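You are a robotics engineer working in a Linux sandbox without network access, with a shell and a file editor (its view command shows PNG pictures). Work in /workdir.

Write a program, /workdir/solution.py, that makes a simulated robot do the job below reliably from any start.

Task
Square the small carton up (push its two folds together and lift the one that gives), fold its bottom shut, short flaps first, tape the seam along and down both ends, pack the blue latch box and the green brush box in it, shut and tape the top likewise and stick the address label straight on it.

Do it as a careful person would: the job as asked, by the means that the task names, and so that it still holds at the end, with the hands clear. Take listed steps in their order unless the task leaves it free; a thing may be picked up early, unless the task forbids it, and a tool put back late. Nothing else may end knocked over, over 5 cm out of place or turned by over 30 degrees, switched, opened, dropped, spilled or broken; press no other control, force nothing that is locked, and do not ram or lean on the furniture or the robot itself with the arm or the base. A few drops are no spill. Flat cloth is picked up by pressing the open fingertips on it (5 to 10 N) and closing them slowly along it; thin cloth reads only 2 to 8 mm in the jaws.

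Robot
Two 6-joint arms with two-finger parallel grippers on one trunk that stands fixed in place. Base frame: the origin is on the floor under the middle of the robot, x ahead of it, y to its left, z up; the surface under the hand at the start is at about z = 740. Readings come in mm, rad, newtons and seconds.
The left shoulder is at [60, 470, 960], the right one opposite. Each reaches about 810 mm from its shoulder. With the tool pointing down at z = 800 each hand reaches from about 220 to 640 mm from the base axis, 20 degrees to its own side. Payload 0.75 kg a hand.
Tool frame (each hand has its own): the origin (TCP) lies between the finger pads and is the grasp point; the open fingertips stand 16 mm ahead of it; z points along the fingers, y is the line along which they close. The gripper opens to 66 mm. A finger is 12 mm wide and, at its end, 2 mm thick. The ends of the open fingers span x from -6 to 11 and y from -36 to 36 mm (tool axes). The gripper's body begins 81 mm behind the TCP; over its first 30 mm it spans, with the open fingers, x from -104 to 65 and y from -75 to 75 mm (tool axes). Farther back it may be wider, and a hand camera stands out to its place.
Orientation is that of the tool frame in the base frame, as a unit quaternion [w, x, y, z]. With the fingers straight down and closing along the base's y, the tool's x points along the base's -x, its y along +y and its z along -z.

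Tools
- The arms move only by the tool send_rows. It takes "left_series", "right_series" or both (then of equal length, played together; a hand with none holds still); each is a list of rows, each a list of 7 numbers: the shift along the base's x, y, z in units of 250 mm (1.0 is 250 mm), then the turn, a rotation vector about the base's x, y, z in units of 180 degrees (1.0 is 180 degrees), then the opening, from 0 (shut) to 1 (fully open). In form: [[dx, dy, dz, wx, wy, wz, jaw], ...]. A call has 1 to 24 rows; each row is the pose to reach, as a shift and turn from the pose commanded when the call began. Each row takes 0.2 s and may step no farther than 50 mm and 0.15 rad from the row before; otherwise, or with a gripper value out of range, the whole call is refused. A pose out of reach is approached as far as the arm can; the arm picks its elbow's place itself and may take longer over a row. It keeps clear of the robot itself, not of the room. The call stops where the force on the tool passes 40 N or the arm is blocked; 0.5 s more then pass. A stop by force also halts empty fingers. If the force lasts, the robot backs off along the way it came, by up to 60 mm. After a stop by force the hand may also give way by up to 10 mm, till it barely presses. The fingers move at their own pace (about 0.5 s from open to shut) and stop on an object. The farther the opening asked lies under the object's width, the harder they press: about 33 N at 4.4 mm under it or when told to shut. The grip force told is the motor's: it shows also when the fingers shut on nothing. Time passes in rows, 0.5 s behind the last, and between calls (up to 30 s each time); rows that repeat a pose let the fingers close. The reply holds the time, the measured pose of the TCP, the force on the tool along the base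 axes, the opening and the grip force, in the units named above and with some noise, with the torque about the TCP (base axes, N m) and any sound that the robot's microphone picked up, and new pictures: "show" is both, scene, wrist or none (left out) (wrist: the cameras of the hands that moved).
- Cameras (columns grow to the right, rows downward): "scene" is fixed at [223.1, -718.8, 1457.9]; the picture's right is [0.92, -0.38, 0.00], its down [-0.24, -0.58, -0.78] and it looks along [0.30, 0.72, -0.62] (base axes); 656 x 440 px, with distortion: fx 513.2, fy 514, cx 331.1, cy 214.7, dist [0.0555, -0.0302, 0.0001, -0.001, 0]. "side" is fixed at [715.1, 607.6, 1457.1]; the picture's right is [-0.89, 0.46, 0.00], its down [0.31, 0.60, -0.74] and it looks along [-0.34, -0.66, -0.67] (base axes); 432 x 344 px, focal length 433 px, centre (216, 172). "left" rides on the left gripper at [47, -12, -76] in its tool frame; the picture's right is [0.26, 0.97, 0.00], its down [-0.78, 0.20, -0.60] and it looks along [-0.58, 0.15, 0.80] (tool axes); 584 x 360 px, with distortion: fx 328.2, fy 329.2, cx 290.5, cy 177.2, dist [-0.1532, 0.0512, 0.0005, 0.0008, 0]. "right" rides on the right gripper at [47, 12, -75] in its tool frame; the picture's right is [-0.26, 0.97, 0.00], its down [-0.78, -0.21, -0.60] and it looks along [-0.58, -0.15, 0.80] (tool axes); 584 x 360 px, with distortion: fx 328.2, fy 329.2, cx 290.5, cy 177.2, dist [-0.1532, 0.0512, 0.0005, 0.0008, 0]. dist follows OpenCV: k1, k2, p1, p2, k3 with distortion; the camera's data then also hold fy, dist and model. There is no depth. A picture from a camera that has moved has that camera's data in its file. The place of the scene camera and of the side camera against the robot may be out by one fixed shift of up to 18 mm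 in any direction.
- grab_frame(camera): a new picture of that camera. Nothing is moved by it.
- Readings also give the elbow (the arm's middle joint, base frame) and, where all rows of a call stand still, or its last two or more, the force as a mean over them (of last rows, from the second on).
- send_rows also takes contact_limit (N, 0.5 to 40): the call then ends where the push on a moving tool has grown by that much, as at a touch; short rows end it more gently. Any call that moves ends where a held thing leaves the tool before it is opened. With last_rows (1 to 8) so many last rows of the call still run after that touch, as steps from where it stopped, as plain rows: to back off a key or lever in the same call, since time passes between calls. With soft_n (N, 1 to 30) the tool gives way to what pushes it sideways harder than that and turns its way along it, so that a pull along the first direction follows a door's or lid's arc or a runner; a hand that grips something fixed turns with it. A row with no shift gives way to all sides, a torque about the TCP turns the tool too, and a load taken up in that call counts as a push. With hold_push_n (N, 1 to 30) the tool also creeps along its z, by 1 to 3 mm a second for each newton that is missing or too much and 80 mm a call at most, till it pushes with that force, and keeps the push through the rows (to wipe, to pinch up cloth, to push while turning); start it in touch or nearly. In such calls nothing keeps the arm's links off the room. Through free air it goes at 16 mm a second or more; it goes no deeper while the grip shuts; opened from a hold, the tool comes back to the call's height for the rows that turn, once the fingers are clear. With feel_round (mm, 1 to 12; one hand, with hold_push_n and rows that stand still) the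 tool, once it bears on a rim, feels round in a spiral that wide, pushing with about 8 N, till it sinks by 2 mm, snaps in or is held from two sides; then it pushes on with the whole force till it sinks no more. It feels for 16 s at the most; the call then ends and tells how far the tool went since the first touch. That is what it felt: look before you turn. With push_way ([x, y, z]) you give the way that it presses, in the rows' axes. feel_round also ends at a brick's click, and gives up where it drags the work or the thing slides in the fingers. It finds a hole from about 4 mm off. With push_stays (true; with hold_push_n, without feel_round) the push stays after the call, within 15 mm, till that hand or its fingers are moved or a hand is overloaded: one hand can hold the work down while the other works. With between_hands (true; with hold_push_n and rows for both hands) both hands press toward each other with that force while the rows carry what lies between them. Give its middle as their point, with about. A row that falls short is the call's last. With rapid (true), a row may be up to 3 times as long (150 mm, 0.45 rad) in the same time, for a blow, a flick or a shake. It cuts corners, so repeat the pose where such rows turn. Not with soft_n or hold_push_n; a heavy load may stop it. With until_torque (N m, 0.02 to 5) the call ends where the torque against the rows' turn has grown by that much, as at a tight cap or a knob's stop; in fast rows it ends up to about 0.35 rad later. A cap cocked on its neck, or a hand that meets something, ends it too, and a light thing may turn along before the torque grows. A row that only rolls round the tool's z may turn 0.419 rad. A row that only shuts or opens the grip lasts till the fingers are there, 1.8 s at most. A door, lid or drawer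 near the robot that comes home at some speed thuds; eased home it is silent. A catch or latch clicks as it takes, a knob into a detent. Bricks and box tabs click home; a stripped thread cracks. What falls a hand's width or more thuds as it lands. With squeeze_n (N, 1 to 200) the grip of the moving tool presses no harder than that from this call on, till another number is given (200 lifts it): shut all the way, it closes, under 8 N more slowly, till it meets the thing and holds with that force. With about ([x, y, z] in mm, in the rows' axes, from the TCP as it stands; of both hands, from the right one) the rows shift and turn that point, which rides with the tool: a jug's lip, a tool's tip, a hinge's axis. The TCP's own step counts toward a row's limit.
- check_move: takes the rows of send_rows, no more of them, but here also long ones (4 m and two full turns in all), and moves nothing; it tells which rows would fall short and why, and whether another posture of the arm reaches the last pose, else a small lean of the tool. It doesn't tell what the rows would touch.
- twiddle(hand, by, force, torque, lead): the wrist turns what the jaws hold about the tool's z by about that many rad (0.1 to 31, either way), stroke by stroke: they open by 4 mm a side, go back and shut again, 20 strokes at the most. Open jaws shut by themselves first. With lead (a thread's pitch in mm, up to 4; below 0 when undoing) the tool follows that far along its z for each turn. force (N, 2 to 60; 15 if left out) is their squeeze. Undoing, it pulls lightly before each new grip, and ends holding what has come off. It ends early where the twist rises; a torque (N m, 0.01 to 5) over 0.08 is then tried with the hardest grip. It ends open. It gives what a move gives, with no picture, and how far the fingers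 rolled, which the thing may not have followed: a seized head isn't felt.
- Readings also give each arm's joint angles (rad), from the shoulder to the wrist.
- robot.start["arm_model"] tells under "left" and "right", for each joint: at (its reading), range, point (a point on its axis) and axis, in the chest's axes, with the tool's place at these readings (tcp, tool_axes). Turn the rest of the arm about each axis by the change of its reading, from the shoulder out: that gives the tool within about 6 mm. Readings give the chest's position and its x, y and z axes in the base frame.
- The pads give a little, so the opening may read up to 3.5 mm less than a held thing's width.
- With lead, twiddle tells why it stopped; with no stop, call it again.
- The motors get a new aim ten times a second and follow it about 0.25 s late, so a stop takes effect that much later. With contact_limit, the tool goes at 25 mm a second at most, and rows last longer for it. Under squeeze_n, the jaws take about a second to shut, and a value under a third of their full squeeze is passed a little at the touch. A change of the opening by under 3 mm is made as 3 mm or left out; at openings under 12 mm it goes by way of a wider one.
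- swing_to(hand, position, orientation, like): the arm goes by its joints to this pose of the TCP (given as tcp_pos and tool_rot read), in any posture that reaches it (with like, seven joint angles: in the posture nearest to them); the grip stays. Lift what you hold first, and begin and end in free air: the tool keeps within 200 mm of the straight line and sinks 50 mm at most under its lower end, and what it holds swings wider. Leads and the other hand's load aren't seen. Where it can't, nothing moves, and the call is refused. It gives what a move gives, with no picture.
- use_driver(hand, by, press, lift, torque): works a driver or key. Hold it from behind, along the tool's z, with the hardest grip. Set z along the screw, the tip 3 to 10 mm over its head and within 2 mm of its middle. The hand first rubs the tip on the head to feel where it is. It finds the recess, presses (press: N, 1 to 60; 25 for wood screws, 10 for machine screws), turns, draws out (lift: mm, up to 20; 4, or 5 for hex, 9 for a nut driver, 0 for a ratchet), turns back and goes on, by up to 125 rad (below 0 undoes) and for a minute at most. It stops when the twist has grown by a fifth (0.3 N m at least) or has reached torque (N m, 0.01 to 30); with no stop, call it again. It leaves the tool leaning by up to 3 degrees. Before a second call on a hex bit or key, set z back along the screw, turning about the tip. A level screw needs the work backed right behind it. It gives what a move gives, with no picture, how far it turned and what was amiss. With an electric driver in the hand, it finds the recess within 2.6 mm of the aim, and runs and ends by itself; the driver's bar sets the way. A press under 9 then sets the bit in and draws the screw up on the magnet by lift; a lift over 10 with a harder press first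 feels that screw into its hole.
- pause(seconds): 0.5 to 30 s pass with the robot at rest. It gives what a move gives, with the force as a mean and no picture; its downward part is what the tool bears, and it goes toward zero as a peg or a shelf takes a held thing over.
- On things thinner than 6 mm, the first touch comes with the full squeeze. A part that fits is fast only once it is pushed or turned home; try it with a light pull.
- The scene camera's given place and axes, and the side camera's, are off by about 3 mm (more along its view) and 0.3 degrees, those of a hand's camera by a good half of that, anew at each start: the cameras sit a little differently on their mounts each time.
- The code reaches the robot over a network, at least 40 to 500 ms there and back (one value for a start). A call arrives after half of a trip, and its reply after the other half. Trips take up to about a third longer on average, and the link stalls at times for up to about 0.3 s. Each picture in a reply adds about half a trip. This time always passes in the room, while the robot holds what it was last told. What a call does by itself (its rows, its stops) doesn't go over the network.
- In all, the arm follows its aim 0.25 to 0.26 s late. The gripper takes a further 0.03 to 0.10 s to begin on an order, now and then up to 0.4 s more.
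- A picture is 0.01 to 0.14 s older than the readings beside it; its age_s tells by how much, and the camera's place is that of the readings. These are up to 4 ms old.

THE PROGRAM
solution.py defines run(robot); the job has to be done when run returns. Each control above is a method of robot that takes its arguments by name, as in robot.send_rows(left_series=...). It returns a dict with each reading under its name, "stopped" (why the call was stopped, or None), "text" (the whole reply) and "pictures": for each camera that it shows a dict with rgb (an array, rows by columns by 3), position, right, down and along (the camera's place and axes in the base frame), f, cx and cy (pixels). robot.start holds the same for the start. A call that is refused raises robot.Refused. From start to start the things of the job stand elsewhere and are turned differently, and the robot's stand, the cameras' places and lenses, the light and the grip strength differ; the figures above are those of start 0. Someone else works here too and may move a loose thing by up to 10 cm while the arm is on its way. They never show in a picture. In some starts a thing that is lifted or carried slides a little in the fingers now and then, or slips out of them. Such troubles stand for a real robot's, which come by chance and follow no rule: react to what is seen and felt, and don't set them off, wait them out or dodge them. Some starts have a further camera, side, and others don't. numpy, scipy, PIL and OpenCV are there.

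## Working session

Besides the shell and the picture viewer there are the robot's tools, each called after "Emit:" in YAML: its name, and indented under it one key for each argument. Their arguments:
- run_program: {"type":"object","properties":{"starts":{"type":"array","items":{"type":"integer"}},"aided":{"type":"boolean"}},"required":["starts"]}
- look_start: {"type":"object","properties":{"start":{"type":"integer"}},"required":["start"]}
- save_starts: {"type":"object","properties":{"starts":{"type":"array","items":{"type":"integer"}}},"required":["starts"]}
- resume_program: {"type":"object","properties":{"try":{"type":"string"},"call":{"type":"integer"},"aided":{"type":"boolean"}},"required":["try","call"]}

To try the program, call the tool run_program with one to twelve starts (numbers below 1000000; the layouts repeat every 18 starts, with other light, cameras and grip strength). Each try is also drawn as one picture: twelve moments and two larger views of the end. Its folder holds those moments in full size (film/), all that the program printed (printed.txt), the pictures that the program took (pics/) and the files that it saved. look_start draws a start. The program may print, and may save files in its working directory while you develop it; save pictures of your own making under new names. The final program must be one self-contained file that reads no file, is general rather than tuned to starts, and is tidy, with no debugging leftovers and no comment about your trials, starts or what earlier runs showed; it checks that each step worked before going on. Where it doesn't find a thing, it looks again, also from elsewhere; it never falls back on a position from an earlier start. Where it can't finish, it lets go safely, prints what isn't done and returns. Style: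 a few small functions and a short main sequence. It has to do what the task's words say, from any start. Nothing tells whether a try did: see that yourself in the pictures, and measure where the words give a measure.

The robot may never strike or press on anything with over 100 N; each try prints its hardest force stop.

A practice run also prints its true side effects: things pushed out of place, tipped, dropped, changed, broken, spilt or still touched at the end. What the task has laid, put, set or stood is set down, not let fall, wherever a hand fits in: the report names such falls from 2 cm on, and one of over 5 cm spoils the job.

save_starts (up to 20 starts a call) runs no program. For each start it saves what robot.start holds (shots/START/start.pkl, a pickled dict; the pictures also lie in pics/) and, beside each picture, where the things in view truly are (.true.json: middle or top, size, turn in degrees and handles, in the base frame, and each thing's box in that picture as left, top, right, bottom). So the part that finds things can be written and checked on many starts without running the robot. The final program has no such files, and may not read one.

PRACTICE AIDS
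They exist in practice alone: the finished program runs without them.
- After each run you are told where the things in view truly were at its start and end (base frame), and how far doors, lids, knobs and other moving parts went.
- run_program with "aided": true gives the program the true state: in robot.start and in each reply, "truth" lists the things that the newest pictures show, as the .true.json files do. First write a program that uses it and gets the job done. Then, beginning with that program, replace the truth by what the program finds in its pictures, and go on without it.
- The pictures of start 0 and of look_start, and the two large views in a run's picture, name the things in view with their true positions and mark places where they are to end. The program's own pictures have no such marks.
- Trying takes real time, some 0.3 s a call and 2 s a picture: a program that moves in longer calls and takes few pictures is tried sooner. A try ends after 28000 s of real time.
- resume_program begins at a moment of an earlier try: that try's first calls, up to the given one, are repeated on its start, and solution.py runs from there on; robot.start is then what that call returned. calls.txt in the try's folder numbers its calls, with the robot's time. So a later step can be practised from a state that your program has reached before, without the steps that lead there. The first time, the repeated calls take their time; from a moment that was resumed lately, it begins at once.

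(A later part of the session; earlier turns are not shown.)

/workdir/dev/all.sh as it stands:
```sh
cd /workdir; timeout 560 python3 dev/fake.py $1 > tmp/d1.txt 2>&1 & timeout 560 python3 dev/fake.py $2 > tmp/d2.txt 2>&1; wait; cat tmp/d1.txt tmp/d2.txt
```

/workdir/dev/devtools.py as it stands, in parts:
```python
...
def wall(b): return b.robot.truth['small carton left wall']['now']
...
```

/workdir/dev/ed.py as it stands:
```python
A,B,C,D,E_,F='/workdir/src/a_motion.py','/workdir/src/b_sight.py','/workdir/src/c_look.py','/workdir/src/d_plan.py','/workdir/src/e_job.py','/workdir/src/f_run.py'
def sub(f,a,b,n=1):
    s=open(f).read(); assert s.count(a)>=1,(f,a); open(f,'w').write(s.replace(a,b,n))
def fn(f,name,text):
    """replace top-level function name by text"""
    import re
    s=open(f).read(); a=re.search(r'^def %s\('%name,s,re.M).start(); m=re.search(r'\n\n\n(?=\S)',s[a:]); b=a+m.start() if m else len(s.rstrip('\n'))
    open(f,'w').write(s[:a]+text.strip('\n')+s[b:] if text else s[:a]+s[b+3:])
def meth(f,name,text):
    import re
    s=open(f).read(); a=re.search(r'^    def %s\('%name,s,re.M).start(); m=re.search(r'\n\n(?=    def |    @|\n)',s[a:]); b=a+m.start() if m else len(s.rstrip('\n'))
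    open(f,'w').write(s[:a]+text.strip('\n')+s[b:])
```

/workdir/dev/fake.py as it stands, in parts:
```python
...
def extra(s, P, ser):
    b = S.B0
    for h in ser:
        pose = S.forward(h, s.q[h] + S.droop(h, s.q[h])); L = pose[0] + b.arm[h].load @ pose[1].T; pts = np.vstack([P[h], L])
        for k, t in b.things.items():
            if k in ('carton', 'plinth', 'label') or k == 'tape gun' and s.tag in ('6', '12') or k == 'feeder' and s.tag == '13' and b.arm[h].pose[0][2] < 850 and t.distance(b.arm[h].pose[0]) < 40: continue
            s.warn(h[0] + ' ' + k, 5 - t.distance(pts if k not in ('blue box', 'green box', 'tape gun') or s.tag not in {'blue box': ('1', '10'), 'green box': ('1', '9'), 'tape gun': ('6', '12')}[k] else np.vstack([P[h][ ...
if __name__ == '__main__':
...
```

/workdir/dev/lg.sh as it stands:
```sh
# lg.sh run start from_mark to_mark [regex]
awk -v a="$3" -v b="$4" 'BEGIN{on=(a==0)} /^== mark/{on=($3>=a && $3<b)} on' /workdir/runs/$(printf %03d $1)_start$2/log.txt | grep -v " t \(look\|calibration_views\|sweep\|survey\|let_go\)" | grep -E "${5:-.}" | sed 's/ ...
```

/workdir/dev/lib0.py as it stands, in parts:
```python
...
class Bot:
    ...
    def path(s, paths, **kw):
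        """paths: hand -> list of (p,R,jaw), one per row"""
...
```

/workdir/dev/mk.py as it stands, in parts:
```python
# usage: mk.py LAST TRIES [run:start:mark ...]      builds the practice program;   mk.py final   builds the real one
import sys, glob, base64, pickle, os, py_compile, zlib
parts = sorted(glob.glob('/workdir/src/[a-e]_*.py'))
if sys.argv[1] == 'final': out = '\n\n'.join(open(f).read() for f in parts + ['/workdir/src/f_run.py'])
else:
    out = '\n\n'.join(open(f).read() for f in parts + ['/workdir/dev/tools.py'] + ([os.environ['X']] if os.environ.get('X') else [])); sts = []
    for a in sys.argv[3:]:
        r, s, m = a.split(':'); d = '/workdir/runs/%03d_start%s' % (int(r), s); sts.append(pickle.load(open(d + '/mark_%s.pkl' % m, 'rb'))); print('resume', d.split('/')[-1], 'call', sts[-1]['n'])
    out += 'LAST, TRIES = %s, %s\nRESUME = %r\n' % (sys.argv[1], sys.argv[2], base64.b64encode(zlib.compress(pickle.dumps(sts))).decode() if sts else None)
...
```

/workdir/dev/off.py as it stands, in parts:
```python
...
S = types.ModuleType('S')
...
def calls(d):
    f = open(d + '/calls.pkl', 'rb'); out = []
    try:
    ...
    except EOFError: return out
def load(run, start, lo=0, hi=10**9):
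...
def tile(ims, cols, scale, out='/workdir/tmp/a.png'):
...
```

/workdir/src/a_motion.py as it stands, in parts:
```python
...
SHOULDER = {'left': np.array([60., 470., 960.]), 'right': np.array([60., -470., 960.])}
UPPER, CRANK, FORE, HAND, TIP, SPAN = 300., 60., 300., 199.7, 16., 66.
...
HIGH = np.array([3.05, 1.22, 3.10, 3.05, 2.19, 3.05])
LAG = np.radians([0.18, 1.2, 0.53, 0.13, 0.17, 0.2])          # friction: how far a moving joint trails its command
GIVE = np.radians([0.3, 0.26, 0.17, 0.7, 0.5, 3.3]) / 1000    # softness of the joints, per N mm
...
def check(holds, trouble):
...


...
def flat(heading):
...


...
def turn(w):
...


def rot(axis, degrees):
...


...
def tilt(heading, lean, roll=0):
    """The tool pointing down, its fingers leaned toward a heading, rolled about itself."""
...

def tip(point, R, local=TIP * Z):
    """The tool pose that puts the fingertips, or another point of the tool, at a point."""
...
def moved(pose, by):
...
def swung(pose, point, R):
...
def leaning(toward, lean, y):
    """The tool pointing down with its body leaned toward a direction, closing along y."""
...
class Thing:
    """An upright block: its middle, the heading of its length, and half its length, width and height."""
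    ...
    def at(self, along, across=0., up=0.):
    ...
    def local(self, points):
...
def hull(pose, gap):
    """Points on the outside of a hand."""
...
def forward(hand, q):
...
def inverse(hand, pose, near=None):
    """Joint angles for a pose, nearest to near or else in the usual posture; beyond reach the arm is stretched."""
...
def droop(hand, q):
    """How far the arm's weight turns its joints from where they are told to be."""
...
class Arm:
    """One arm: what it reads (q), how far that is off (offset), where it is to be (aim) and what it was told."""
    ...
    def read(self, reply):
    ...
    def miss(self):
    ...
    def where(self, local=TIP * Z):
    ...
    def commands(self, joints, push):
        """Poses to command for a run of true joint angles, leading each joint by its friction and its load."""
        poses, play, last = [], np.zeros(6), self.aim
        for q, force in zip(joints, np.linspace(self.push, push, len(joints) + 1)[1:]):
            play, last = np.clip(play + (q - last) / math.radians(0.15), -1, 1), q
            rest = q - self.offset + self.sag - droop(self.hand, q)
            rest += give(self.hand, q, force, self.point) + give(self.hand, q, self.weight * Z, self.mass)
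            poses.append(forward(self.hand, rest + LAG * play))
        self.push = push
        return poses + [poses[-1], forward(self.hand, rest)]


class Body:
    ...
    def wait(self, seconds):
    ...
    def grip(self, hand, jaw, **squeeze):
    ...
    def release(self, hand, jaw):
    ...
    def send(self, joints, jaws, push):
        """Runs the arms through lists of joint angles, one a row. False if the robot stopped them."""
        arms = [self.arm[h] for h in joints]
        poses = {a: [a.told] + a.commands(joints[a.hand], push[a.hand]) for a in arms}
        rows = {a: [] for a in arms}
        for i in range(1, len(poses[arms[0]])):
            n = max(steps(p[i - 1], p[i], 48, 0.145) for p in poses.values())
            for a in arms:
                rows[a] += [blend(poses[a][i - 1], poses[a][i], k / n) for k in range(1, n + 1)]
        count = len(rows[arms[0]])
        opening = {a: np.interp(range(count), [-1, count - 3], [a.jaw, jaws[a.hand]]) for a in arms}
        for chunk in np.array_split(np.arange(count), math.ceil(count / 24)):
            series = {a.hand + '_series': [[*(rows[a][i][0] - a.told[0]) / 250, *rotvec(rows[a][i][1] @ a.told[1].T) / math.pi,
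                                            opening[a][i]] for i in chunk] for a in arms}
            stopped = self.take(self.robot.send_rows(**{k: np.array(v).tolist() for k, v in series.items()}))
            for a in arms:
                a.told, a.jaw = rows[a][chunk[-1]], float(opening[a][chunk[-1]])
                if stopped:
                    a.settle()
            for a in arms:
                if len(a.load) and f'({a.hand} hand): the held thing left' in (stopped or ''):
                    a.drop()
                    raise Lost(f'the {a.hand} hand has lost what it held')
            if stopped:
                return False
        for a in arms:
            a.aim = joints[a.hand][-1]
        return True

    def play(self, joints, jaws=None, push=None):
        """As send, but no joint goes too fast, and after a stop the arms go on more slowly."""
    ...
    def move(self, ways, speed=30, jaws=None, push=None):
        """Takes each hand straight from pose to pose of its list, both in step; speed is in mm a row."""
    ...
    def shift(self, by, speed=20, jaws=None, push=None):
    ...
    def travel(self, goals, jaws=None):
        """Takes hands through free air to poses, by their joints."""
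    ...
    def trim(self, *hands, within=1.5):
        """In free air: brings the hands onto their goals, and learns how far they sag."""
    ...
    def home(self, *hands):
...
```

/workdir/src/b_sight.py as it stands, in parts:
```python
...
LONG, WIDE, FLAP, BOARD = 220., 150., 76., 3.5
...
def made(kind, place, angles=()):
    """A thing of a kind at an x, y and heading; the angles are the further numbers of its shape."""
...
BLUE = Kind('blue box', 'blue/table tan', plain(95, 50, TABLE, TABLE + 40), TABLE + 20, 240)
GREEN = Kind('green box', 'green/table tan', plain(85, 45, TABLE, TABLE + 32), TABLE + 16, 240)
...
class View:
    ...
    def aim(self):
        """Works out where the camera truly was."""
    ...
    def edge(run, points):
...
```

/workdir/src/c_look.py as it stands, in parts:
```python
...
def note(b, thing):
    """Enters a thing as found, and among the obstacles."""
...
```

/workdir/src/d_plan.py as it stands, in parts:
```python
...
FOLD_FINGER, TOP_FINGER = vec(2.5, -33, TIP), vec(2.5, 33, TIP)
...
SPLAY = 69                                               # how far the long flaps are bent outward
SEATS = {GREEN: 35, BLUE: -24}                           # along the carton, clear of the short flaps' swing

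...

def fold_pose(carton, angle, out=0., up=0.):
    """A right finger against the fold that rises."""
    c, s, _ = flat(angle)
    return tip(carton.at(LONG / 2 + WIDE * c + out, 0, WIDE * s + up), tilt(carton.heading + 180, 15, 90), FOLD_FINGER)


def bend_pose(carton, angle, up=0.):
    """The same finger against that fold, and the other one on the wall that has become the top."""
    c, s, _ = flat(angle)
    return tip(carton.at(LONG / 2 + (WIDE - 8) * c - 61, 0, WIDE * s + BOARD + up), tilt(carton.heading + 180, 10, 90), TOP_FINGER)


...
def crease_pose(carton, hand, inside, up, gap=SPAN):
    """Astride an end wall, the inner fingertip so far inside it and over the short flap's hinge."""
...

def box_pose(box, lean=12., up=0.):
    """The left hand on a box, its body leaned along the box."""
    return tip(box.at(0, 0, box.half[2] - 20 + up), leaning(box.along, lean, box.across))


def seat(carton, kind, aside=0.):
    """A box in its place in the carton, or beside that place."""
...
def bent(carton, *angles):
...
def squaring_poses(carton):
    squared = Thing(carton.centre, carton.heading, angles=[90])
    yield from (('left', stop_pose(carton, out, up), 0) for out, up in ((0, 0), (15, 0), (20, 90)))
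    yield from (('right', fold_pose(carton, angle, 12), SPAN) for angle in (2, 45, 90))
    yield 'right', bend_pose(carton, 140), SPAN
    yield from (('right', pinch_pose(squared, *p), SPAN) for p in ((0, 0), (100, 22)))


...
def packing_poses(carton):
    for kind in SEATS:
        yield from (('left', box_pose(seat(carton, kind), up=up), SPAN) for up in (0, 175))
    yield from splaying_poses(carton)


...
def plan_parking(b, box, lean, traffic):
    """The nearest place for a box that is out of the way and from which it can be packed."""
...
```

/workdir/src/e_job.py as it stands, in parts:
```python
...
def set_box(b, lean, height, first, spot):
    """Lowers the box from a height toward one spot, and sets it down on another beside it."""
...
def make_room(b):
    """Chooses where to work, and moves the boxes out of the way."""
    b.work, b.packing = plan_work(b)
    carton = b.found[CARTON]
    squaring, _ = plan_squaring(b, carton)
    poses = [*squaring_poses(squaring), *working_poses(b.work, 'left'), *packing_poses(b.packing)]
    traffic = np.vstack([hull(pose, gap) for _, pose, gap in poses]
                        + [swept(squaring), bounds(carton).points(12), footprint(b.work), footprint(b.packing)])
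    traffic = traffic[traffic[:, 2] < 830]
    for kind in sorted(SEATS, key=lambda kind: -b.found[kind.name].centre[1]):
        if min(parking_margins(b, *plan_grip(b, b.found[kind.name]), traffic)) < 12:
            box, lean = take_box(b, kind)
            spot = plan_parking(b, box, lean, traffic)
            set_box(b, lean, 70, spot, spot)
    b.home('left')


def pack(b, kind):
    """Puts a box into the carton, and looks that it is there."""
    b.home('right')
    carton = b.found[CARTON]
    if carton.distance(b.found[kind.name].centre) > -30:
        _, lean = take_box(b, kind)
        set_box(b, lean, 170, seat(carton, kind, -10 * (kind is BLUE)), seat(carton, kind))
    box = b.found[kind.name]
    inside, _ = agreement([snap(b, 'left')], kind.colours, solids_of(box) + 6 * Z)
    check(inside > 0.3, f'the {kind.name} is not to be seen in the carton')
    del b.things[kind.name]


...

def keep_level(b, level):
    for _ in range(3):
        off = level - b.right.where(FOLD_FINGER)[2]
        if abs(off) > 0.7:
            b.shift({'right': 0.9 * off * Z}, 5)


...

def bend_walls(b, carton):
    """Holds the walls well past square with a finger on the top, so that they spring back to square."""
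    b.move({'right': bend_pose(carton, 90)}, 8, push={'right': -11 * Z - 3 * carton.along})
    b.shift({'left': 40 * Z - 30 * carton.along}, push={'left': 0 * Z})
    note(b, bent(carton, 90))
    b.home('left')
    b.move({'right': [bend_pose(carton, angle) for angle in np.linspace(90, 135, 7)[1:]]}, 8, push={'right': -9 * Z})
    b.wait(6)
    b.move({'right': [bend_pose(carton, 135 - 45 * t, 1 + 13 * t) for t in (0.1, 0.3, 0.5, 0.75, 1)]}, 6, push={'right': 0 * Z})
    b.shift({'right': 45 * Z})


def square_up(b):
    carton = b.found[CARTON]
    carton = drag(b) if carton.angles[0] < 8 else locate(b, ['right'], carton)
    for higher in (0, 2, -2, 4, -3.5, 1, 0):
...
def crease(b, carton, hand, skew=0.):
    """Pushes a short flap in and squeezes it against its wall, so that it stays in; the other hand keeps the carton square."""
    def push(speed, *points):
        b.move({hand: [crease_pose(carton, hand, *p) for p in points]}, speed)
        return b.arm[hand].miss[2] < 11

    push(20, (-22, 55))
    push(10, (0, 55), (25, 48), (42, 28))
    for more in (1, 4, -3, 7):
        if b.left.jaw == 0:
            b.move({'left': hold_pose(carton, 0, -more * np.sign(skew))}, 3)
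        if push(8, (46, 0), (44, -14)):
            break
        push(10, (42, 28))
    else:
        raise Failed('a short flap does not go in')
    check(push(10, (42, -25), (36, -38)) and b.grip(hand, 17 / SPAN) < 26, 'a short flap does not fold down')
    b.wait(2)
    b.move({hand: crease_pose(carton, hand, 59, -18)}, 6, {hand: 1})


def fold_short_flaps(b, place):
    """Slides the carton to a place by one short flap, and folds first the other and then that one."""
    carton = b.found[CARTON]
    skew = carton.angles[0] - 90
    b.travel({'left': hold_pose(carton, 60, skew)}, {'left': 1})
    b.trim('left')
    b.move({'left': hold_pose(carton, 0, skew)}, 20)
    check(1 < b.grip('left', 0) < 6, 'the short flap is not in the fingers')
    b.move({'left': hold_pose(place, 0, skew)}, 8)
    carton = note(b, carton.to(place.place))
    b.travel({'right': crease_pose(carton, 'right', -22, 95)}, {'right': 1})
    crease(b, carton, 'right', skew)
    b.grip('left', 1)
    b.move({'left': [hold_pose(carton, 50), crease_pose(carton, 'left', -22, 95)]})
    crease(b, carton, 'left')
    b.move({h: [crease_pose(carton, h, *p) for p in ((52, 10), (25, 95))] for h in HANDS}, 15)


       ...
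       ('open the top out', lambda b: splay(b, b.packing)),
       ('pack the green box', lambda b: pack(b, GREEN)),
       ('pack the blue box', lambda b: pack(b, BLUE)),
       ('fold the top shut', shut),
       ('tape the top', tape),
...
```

```bash
cd /workdir && cat > dev/fric.py <<'EOF'
import sys; sys.path.insert(0,'/workdir/dev')
from off import *
from scipy.optimize import least_squares
FREE = ('look', 'calibration_views', 'sweep', 'approach', 'home', 'take_box', 'set_box', 'trim')
def seqs(run, start, hi=400):
    C = calls('/workdir/runs/%03d_start%d' % (run, start)); st = pickle.load(open('/workdir/shots/%d/start.pkl' % (start % 18), 'rb'))
    st = dict(C[0][2], pictures=st['pictures']); out = {}
    for h in S.HANDS:
        a = S.Arm(h, st); told = a.told; q = a.q.copy(); D = []
        for n, k, r, x in C[1:hi]:
            if r.get('stopped'): break
            if n == 'send_rows' and k.get(h + '_series'):
                Q = []
                for row in k[h + '_series']:
                    p = told[0] + 250 * np.array(row[:3]), S.turn(np.array(row[3:6]) * np.pi) @ told[1]; q = S.inverse(h, p, q); Q.append(q)
                told = p; a.read(r); Q = np.array(Q)
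                done = len(Q) > 2 and np.allclose(Q[-3], Q[-2])
                D.append((Q, a.q.copy(), done and any(w[0] in FREE for w in x['who']), [w[0] for w in x['who']]))
        out[h] = D
    return out
def sim(h, D, x):
    L, L1, tau, dr = np.radians(x[:3]), np.radians(x[3]), x[4], x[5:8]; y = D[0][0][0, :3].copy(); c0 = y.copy(); E = []
    for Q, q, ok, who in D:
        p, R = S.forward(h, q); r = np.hypot(*(p - 100 * R[:, 2] - S.SHOULDER[h])[:2]); Lq = L + (0, L1 * (r - 400) / 400, 0)
        cs = np.vstack([np.linspace(a, b, 5)[1:] for a, b in zip([c0, *Q[:-1, :3]], Q[:, :3])] + [np.tile(Q[-1, :3], (8, 1))]); c0 = Q[-1, :3]
        for c in cs: y += (np.clip(y, c - Lq, c + Lq) - y) * (1 - np.exp(-.05 / tau))
        if ok:
            yy = np.r_[y, Q[-1, 3:]] + np.radians([0, dr[0] * r / 400 + dr[1], dr[2], 0, 0, 0]); yy[3:] = q[3:]
            E.append(p - S.forward(h, yy)[0] - x[8:11])
    return np.array(E)
if __name__ == '__main__':
  np.set_printoptions(precision=2, suppress=True)
  for rs in sys.argv[1:]:
    run, start = map(int, rs.split(':'))
    for h, D in seqs(run, start).items():
        x0 = np.array([.18, 1.1, .5, 0, .12, 1.08, 0, .22, 0, 0, 0]); sp = np.array([.2, .5, .3, .5, .05, .5, .3, .3, 5, 5, 5])
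        x = least_squares(lambda x: np.r_[sim(h, D, x).ravel() / 1.5, (x - x0) / sp], x0, x_scale=sp, max_nfev=12, diff_step=None).x
        print(start, h[0], len(sim(h, D, x)), 'L', x[:4], 'tau %.2f' % x[4], 'droop', x[5:8], 'off', x[8:].round(1), 'rms', sim(h, D, x0).std(0).round(1), sim(h, D, x).std(0).round(1))
EOF
python3 dev/fric.py 50:0 50:8 > tmp/d1.txt & python3 dev/fric.py 50:13 50:17 48:13; wait; cat tmp/d1.txt
```

```text
13 l 34 L [0.11 1.   0.5  0.61] tau 0.10 droop [ 1.57 -0.84  0.31] off [ 0.4  0.5 -3.9] rms [1.6 1.7 2.1] [1.3 1.3 1.2]
13 r 19 L [0.09 1.02 0.36 0.75] tau 0.13 droop [ 1.26 -0.09  0.47] off [ 0.2  0.5 -0.5] rms [1.5 2.  1.5] [1.2 1.8 1. ]
17 l 77 L [0.23 1.09 0.88 1.21] tau 0.05 droop [ 1.16 -0.71  0.46] off [-0.2  0.3 -6.2] rms [2.9 3.3 7.3] [2.5 2.8 6.9]
17 r 37 L [0.17 1.03 0.47 0.47] tau 0.09 droop [ 1.72 -0.63  0.43] off [-0.4 -0.4 -1. ] rms [1.9 2.1 1.8] [1.7 1.9 1.4]
13 l 27 L [0.13 1.03 0.49 0.48] tau 0.09 droop [ 1.33 -0.14  0.17] off [-1.8  1.4 -1.6] rms [1.8 1.7 1.7] [1.8 1.4 1.2]
13 r 22 L [0.1  1.21 0.54 0.91] tau 0.09 droop [ 1.24 -0.08  0.36] off [-0.5 -0.2 -1.2] rms [1.9 2.1 1.8] [1.6 2.  1.1]
0 l 45 L [0.22 1.17 0.48 0.62] tau 0.05 droop [ 1.45 -0.2  -0.11] off [-1.8  1.1 -2.3] rms [2.9 2.3 2.9] [2.7 2.3 2. ]
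0 r 12 L [0.21 0.77 0.38 0.21] tau 0.08 droop [0.82 0.08 0.43] off [-0.6  0.4 -0.8] rms [1.7 2.7 2.3] [1.4 2.4 1.4]
8 l 40 L [0.09 1.09 0.44 0.49] tau 0.11 droop [ 1.73 -0.74 -0.03] off [-1.3  0.9 -4. ] rms [1.7 1.8 2.5] [1.3 1.6 1.9]
8 r 22 L [0.18 0.93 0.31 0.68] tau 0.12 droop [ 1.28 -0.09  0.3 ] off [-0.8 -0.3 -1.3] rms [1.7 2.2 1.8] [1.5 2.  1.3]
```

```bash
cd /workdir && for r in 48:13:5 48:8:5 48:17:5 50:17:5 48:13:11; do IFS=: read a b c <<< $r; echo $r; W=120 bash dev/lg.sh $a $b $c $((c+1)) "push:|crease:" | sed 's/ c(.*//; s/^#[0-9]* [0-9]*s . //; s/F([^)]*) //; s/([0-9]* -\?[0-9]* \([0-9]*\))/ \1/' | awk '{printf "%s | ", $0; if (NR%3==0) print ""}' | sed 's/push:[0-9]* //g; s/crease:[0-9]* //g; s/ b\[[0-9? ]*\] t/ t/g'; echo; done
```

```text
48:13:5
R 960 e(0 1 -4) g66 w88 b[0 -4 -35 -36] | R 941 e(5 -5 5) g66 w87 b[52 -3 -35 -36] | L 957 e(-3 1 2) g3 w88 b[52 -3 -35 -36] | 
R 899 e(-1 1 5) g66 w88 b[102 -3 -35 -36] | R 875 e(0 2 5) g66 w88 b[130 -4 -35 -36] | R 875 e(0 0 0) g16 w88 b[162 -4 -35 -36] | 
R 886 e(1 -2 -4) g66 w88 b[112 -5 -35 -36] | L 962 e(-1 0 -1) g66 w88 b[111 -1 -35 -36] | L 941 e(-1 -1 5) g65 w87 b[111 54 -35 -36] | 
L 898 e(1 -1 4) g66 w88 b[111 106 -35 -36] | L 876 e(2 -2 5) g66 w88 b[111 133 -35 -36] | L 875 e(0 0 0) g16 w87 b[111 161 -35 -36] | 
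L 888 e(0 0 -2) g66 w87 b[111 110 -35 -36] | 
48:8:5
R 958 e(0 -1 -6) g66 w89 b[0 -4 -35 -35] | R 942 e(3 -4 6) g66 w88 b[51 -3 -35 -35] | L 958 e(-1 0 3) g3 w88 b[51 -3 -35 -35] | 
R 902 e(-1 2 7) g66 w87 b[97 -4 -35 -35] | R 874 e(-1 1 3) g66 w87 b[129 -4 -35 -35] | R 873 e(0 0 0) g17 w87 b[161 -4 -35 -35] | 
R 888 e(2 0 -2) g66 w87 b[108 -5 -35 -35] | L 963 e(0 0 -1) g66 w87 b[108 -1 -35 -35] | L 943 e(-1 -2 7) g66 w87 b[108 51 -35 -35] | 
L 900 e(2 -1 5) g66 w87 b[108 104 -35 -35] | L 875 e(2 -2 4) g66 w87 b[108 135 -35 -35] | L 875 e(0 0 0) g17 w87 b[108 161 -35 -35] | 
L 889 e(-1 0 -1) g66 w87 b[109 110 -35 -35] | 
48:17:5
R 960 e(0 0 -3) g66 w86 b[0 -4 -34 -34] | R 945 e(2 -2 8) g66 w86 b[48 -3 -34 -34] | L 957 e(-3 -1 2) g3 w88 b[48 -3 -34 -34] | 
R 899 e(-2 4 4) g66 w88 b[102 -4 -34 -34] | R 875 e(-1 2 4) g66 w88 b[132 -4 -34 -34] | R 874 e(0 2 4) g18 w88 b[159 -4 -34 -34] | 
R 892 e(1 1 2) g66 w88 b[106 -5 -34 -34] | L 963 e(0 -1 0) g66 w88 b[106 -1 -34 -34] | L 945 e(0 -3 8) g66 w87 b[105 48 -34 -34] | 
L 903 e(1 -3 8) g66 w87 b[106 98 -34 -34] | L 880 e(2 -3 10) g66 w87 b[106 130 -34 -34] | L 879 e(1 -2 9) g19 w87 b[106 154 -34 -34] | 
L 893 e(0 -1 2) g66 w87 b[106 106 -34 -34] | 
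50:17:5
R 962 e(-1 -1 -1) g66 w86 b[0 -4 -33 -36] | R 943 e(2 -2 7) g66 w86 b[50 -3 -33 -36] | L 960 e(-1 -2 5) g3 w86 b[50 -3 -33 -36] | 
R 899 e(-2 2 4) g66 w88 b[102 -3 -33 -36] | R 874 e(-2 2 3) g66 w87 b[131 -4 -33 -36] | R 874 e(0 1 3) g18 w88 b[159 -4 -33 -36] | 
R 888 e(-1 -1 -2) g66 w88 b[109 -5 -33 -36] | L 964 e(1 -1 1) g66 w87 b[108 -1 -33 -36] | L 944 e(-1 -2 8) g66 w87 b[108 49 -33 -36] | 
L 900 e(3 -3 6) g66 w87 b[108 102 -33 -36] | L 877 e(3 -3 6) g66 w87 b[107 133 -33 -36] | L 877 e(3 -3 6) g18 w87 b[108 157 -33 -36] | 
L 892 e(1 -1 1) g66 w87 b[107 107 -33 -36] | 
48:13:11
R 890 e(-1 0 0) g66 w88 b[90 90 90 90] | R 864 e(5 -6 1) g65 w88 b[90 90 90 90] | L 881 e(0 2 0) g3 w88 b[90 90 90 90] | 
R 823 e(0 -1 3) g66 w88 b[90 90 90 90] | R 801 e(-1 3 4) g66 w88 b[90 90 90 90] | R 801 e(-4 7 5) g41 w88 b[90 90 90 90] | 
R 889 e(-1 -1 -1) g66 w88 b[90 90 90 90] | R 862 e(-1 0 -1) g66 w88 b[90 90 90 90] | L 882 e(0 1 1) g2 w88 b[90 90 90 90] | 
R 821 e(0 1 1) g66 w88 b[90 90 90 90] | R 799 e(-1 3 3) g66 w88 b[90 90 90 90] | R 798 e(0 0 0) g17 w88 b[90 90 90 90] | 
R 811 e(0 -2 -5) g66 w88 b[90 90 90 90] | L 886 e(0 1 -3) g66 w88 b[90 90 90 90] | L 864 e(-1 0 2) g66 w88 b[90 90 90 90] | 
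L 823 e(1 -1 3) g66 w88 b[90 90 90 90] | L 799 e(2 -1 3) g66 w88 b[90 90 90 90] | L 798 e(0 0 0) g16 w88 b[90 90 90 90] | 
L 814 e(-1 1 -2) g66 w88 b[90 90 90 90] | 
```

```bash
cd /workdir
cat > tmp/p.py <<'EOF'
import sys; sys.path.insert(0,'/workdir/dev')
from ed import *
sub(A, "LAG = np.radians([0.18, 1.2, 0.53, 0.13, 0.17, 0.2])          # friction: how far a moving joint trails its command",
       "LAG = np.radians([0.16, 0.47, 0.36, 0.13, 0.17, 0.2])         # friction: how far an unloaded joint trails its command")
sub(A, "poses.append(forward(self.hand, rest + LAG * play))", "poses.append(forward(self.hand, rest + (LAG + 0.55 * droop(self.hand, q)) * play))")
sub(A, "return poses + [poses[-1], forward(self.hand, rest)]", "return poses + 2 * poses[-1:] + [forward(self.hand, rest)]")
sub(A, "[-1, count - 3]", "[-1, count - 4]")
meth(A, 'trim', '''    def trim(self, *hands):
        """In free air: brings the hands onto their goals; what a second attempt leaves is learned as sag."""
        for gain in (0, 0.6, 0.6):
            off = [self.arm[h] for h in hands if np.linalg.norm(self.arm[h].miss) > 2]
            if not off:
                return
            aims = {arm.hand: arm.aim[None] for arm in off}
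            for arm in off:
                arm.sag = np.clip(arm.sag + gain * (arm.aim - arm.q - arm.offset), -0.03, 0.03)
                arm.aim = arm.q + arm.offset
            self.play(aims)
''')
sub(A, '''        for _ in range(3):
            paths = {h: self.route''', '''        for hand in goals:
            self.arm[hand].sag *= 0.5
        for _ in range(3):
            paths = {h: self.route''')
# squaring
fn(D, 'fold_pose', '''def fold_pose(carton, angle, out=0., up=0., lean=15):
    """A right finger in the groove of the fold that rises."""
    c, s, _ = flat(angle)
    return tip(carton.at(LONG / 2 + WIDE * c + out, 0, WIDE * s + up), tilt(carton.heading + 180, lean, 90), FOLD_FINGER)
''')
fn(D, 'bend_pose', '''def bend_pose(carton, angle, along, up=0.):
    """The other finger on the wall that has become the top, with the first one lifted out of the groove."""
    return tip(carton.at(along, 0, WIDE * flat(angle)[1] + BOARD + up), tilt(carton.heading + 180, -3, 90), TOP_FINGER)
''')
sub(D, "    yield 'right', bend_pose(carton, 140), SPAN\n", "    yield 'right', bend_pose(carton, 135, -40), SPAN\n")
fn(E_, 'keep_level', '''def keep_level(b, level, finger=FOLD_FINGER, within=0.7):
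    for _ in range(3):
        off = level - b.right.where(finger)[2]
        if abs(off) > within:
            b.shift({'right': 0.9 * off * Z}, 5)
''')
fn(E_, 'bend_walls', '''def bend_walls(b, carton):
    """Pushes the walls past square and holds them down there, so that they spring back to square."""
    b.move({'right': fold_pose(carton, 90, lean=10)}, 8, push={'right': -10 * Z - 3 * carton.along})
    b.shift({'left': 40 * Z - 30 * carton.along}, push={'left': 0 * Z})
    note(b, bent(carton, 90))
    b.home('left')
    b.move({'right': [fold_pose(carton, angle, lean=8) for angle in (100, 110, 120)]}, 8, push={'right': -10 * Z})
    b.move({'right': bend_pose(carton, 122, -33)}, 4, push={'right': -12 * Z})
    low = bend_pose(carton, 135, -40)
    b.move({'right': low}, 5, push={'right': -8 * Z})
    keep_level(b, (low[0] + low[1] @ TOP_FINGER)[2], TOP_FINGER, 2)
    b.wait(6)
    b.move({'right': [bend_pose(carton, *p) for p in ((120, -25), (105, 0), (90, 20, 20))]}, 6, push={'right': 0 * Z})
    b.shift({'right': 45 * Z})
''')
# crease
sub(E_, '''    def push(speed, *points):
        b.move({hand: [crease_pose(carton, hand, *p) for p in points]}, speed)
        return b.arm[hand].miss[2] < 11

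    push(20, (-22, 55))
''', '''    def push(speed, *points):
        b.move({hand: [crease_pose(carton, hand, *p) for p in points]}, speed, push={hand: -3.5 * Z})
        return b.arm[hand].miss[2] < 11

    b.move({hand: crease_pose(carton, hand, -22, 55)}, 20)
''')
sub(E_, "push(8, (46, 0), (44, -14))", "push(8, (46, 0), (44, -18))")
sub(E_, "check(push(10, (42, -25), (36, -38))", "check(push(10, (42, -26), (36, -37))")
sub(E_, "b.move({hand: crease_pose(carton, hand, 59, -18)}, 6, {hand: 1})", "b.move({hand: crease_pose(carton, hand, 59, -18)}, 6, {hand: 1}, {hand: 0 * Z})")
# boxes
sub(D, "SEATS = {GREEN: 35, BLUE: -24}                           # along the carton, clear of the short flaps' swing",
       "SEATS = {BLUE: 35, GREEN: -35}                           # across the carton; the short flaps swing past the boxes' ends")
fn(D, 'box_pose', '''def box_pose(box, lean=12., up=0., cant=0.):
    """The left hand on a box, its body leaned along the box; cant tips both across, about the box's lower edge."""
    pose = tip(box.at(0, 0, 18 - box.half[2]), leaning(box.along, lean, box.across))
    return moved(swung(pose, box.at(0, np.sign(cant) * box.half[1], -box.half[2]), rot(box.along, cant)), up * Z)
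''')
fn(D, 'seat', '''def seat(carton, kind):
    """A box in its place in the carton, and the cant that keeps the hand off the wall."""
    box = Thing(carton.at(0, SEATS[kind], kind.level + 7 - carton.centre[2]), carton.heading, made(kind, (0, 0, 0)).half, kind)
    return box, -12 * np.sign(SEATS[kind])
''')
sub(D, """        yield from (('left', box_pose(seat(carton, kind), up=up), SPAN) for up in (0, 175))""",
       """        box, cant = seat(carton, kind)
        yield from (('left', box_pose(box, 12, up, cant), SPAN) for up in (0, 185))""")
fn(E_, 'set_box', '''def set_box(b, lean, height, spot, cant=0.):
    """Lowers the box from a height onto a spot, lets go of it and comes up again."""
    def over(up):
        return {'left': box_pose(spot, lean, up, cant)}

    arm = b.left
    b.travel(over(height))
    b.move(over(0.6 * height))
    b.trim('left')
    b.move(over(12), 15)
    b.move(over(-1), 4)
    check(arm.gap > 2 * spot.half[1] - 6 and arm.miss[2] < 11, f'the {spot.kind.name} has not got to its place')
    b.release('left', (arm.gap + 7) / SPAN)
    b.move(over(25), 8)
    b.move(over(height), 20)
    note(b, spot)
''')
sub(E_, "            spot = plan_parking(b, box, lean, traffic)\n            set_box(b, lean, 70, spot, spot)\n", "            set_box(b, lean, 70, plan_parking(b, box, lean, traffic))\n")
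sub(E_, "set_box(b, lean, 170, seat(carton, kind, -10 * (kind is BLUE)), seat(carton, kind))", "set_box(b, lean, 185, *seat(carton, kind))")
sub(E_, """       ('pack the green box', lambda b: pack(b, GREEN)),
       ('pack the blue box', lambda b: pack(b, BLUE)),""", """       ('pack the blue box', lambda b: pack(b, BLUE)),
       ('pack the green box', lambda b: pack(b, GREEN)),""")
sub('/workdir/dev/fake.py', "{'blue box': ('1', '10'), 'green box': ('1', '9'),", "{'blue box': ('1', '9', '10'), 'green box': ('1', '9', '10'),")
EOF
python3 tmp/p.py && python3 dev/mk.py 13 1 && python3 - <<'EOF'
import sys; sys.path.insert(0,'/workdir/dev')
from off import *
c = S.made(S.UPRIGHT,(370,0,137),[90])
for k in (S.BLUE,S.GREEN):
    box,cant = S.seat(c,k)
    for lean in (12,0,-12,24):
        P = c.local(S.hull(S.box_pose(box,lean,0,cant), 2*box.half[1]+5)); low = P[P[:,2]<50.7]; mid = P[P[:,2]<123]
        print(k.name, lean, 'tips', P[:4].round().tolist(), 'below wall top: across', low[:,1].min().round(), low[:,1].max().round(), 'along under flap top', mid[:,0].min().round(), mid[:,0].max().round(), 'flap clear', (75+(mid[:,2]-50.7).clip(0)*.66-abs(mid[:,1])).min().round())
EOF
bash dev/all.sh 13,8 17,0
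```

```text
blue box 12 tips [[-6.0, 59.0, -15.0], [-6.0, 2.0, -27.0], [11.0, 60.0, -19.0], [11.0, 2.0, -31.0]] below wall top: across -61.0 65.0 along under flap top -82.0 89.0 flap clear 9.0
blue box 0 tips [[-6.0, 60.0, -16.0], [-6.0, 2.0, -29.0], [11.0, 60.0, -16.0], [11.0, 2.0, -29.0]] below wall top: across -30.0 62.0 along under flap top -104.0 65.0 flap clear 13.0
blue box -12 tips [[-6.0, 60.0, -18.0], [-6.0, 2.0, -30.0], [11.0, 59.0, -14.0], [11.0, 1.0, -26.0]] below wall top: across -61.0 64.0 along under flap top -131.0 47.0 flap clear 9.0
blue box 24 tips [[-5.0, 59.0, -14.0], [-5.0, 1.0, -26.0], [10.0, 60.0, -21.0], [10.0, 3.0, -33.0]] below wall top: across -59.0 67.0 along under flap top -56.0 109.0 flap clear -0.0
green box 12 tips [[-6.0, -4.0, -27.0], [-6.0, -57.0, -16.0], [11.0, -5.0, -31.0], [11.0, -58.0, -20.0]] below wall top: across -62.0 61.0 along under flap top -82.0 89.0 flap clear 9.0
green box 0 tips [[-6.0, -4.0, -29.0], [-6.0, -57.0, -17.0], [11.0, -4.0, -29.0], [11.0, -57.0, -17.0]] below wall top: across -59.0 28.0 along under flap top -104.0 65.0 flap clear 15.0
green box -12 tips [[-6.0, -5.0, -30.0], [-6.0, -57.0, -19.0], [11.0, -4.0, -26.0], [11.0, -57.0, -15.0]] below wall top: across -62.0 61.0 along under flap top -131.0 47.0 flap clear 9.0
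green box 24 tips [[-5.0, -4.0, -26.0], [-5.0, -57.0, -15.0], [10.0, -5.0, -33.0], [10.0, -58.0, -22.0]] below wall top: across -64.0 59.0 along under flap top -56.0 109.0 flap clear -1.0
13 1141 s, 389 calls W [ 370. -115.  137.] P [340. -35.] 2:raise_fold1209:l feeder=3 6:put_gun_back1385:rreach=3 13:peel_label1528:l feeder=2
8 1101 s, 373 calls W [ 370. -115.  137.] P [350. -35.] 6:tape1464:rreach=4 7:turn_over1497:r tape gun=4 12:tape1464:rreach=4 13:peel_label1528:l feeder=5
17 1079 s, 371 calls W [ 380. -115.  137.] P [380. -15.] 3:stand_up1263:rplinth=0 6:put_gun_back1385:rreach=3 13:peel_label1528:l feeder=6
0 1142 s, 397 calls W [ 370. -115.  137.] P [350. -35.] 3:stand_up1261:rplinth=4 3:stand_up1263:rplinth=8 7:turn_over1497:r tape gun=4 13:peel_label1528:l feeder=2
```

```bash
cd /workdir && cat > tmp/p.py <<'EOF'
import sys; sys.path.insert(0,'/workdir/dev')
from ed import *
sub(E_, """    box = b.found[kind.name]
    inside, _ =""", """    b.grip('left', 1)
    box = b.found[kind.name]
    inside, _ =""")
EOF
python3 tmp/p.py && python3 dev/mk.py 13 1 && bash dev/all.sh 5 14
```

```text
5 1083 s, 377 calls W [ 370. -115.  137.] P [350. -35.] 3:stand_up1262:rplinth=3 6:put_gun_back1386:rreach=3 13:peel_label1529:l feeder=3
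14 1166 s, 401 calls W [ 370. -115.  137.] P [350. -35.] 2:bend_walls1236:rreach=4 2:bend_walls1238:rreach=4 2:keep_level1194:rreach=4 2:bend_walls1241:rreach=3 2:bend_walls1242:rreach=4 2:square_up1251:rreach=4 3:stand_up1262:rplinth=1 3:stand_up1264:rplinth=2 13:peel_label1529:l feeder=6
```

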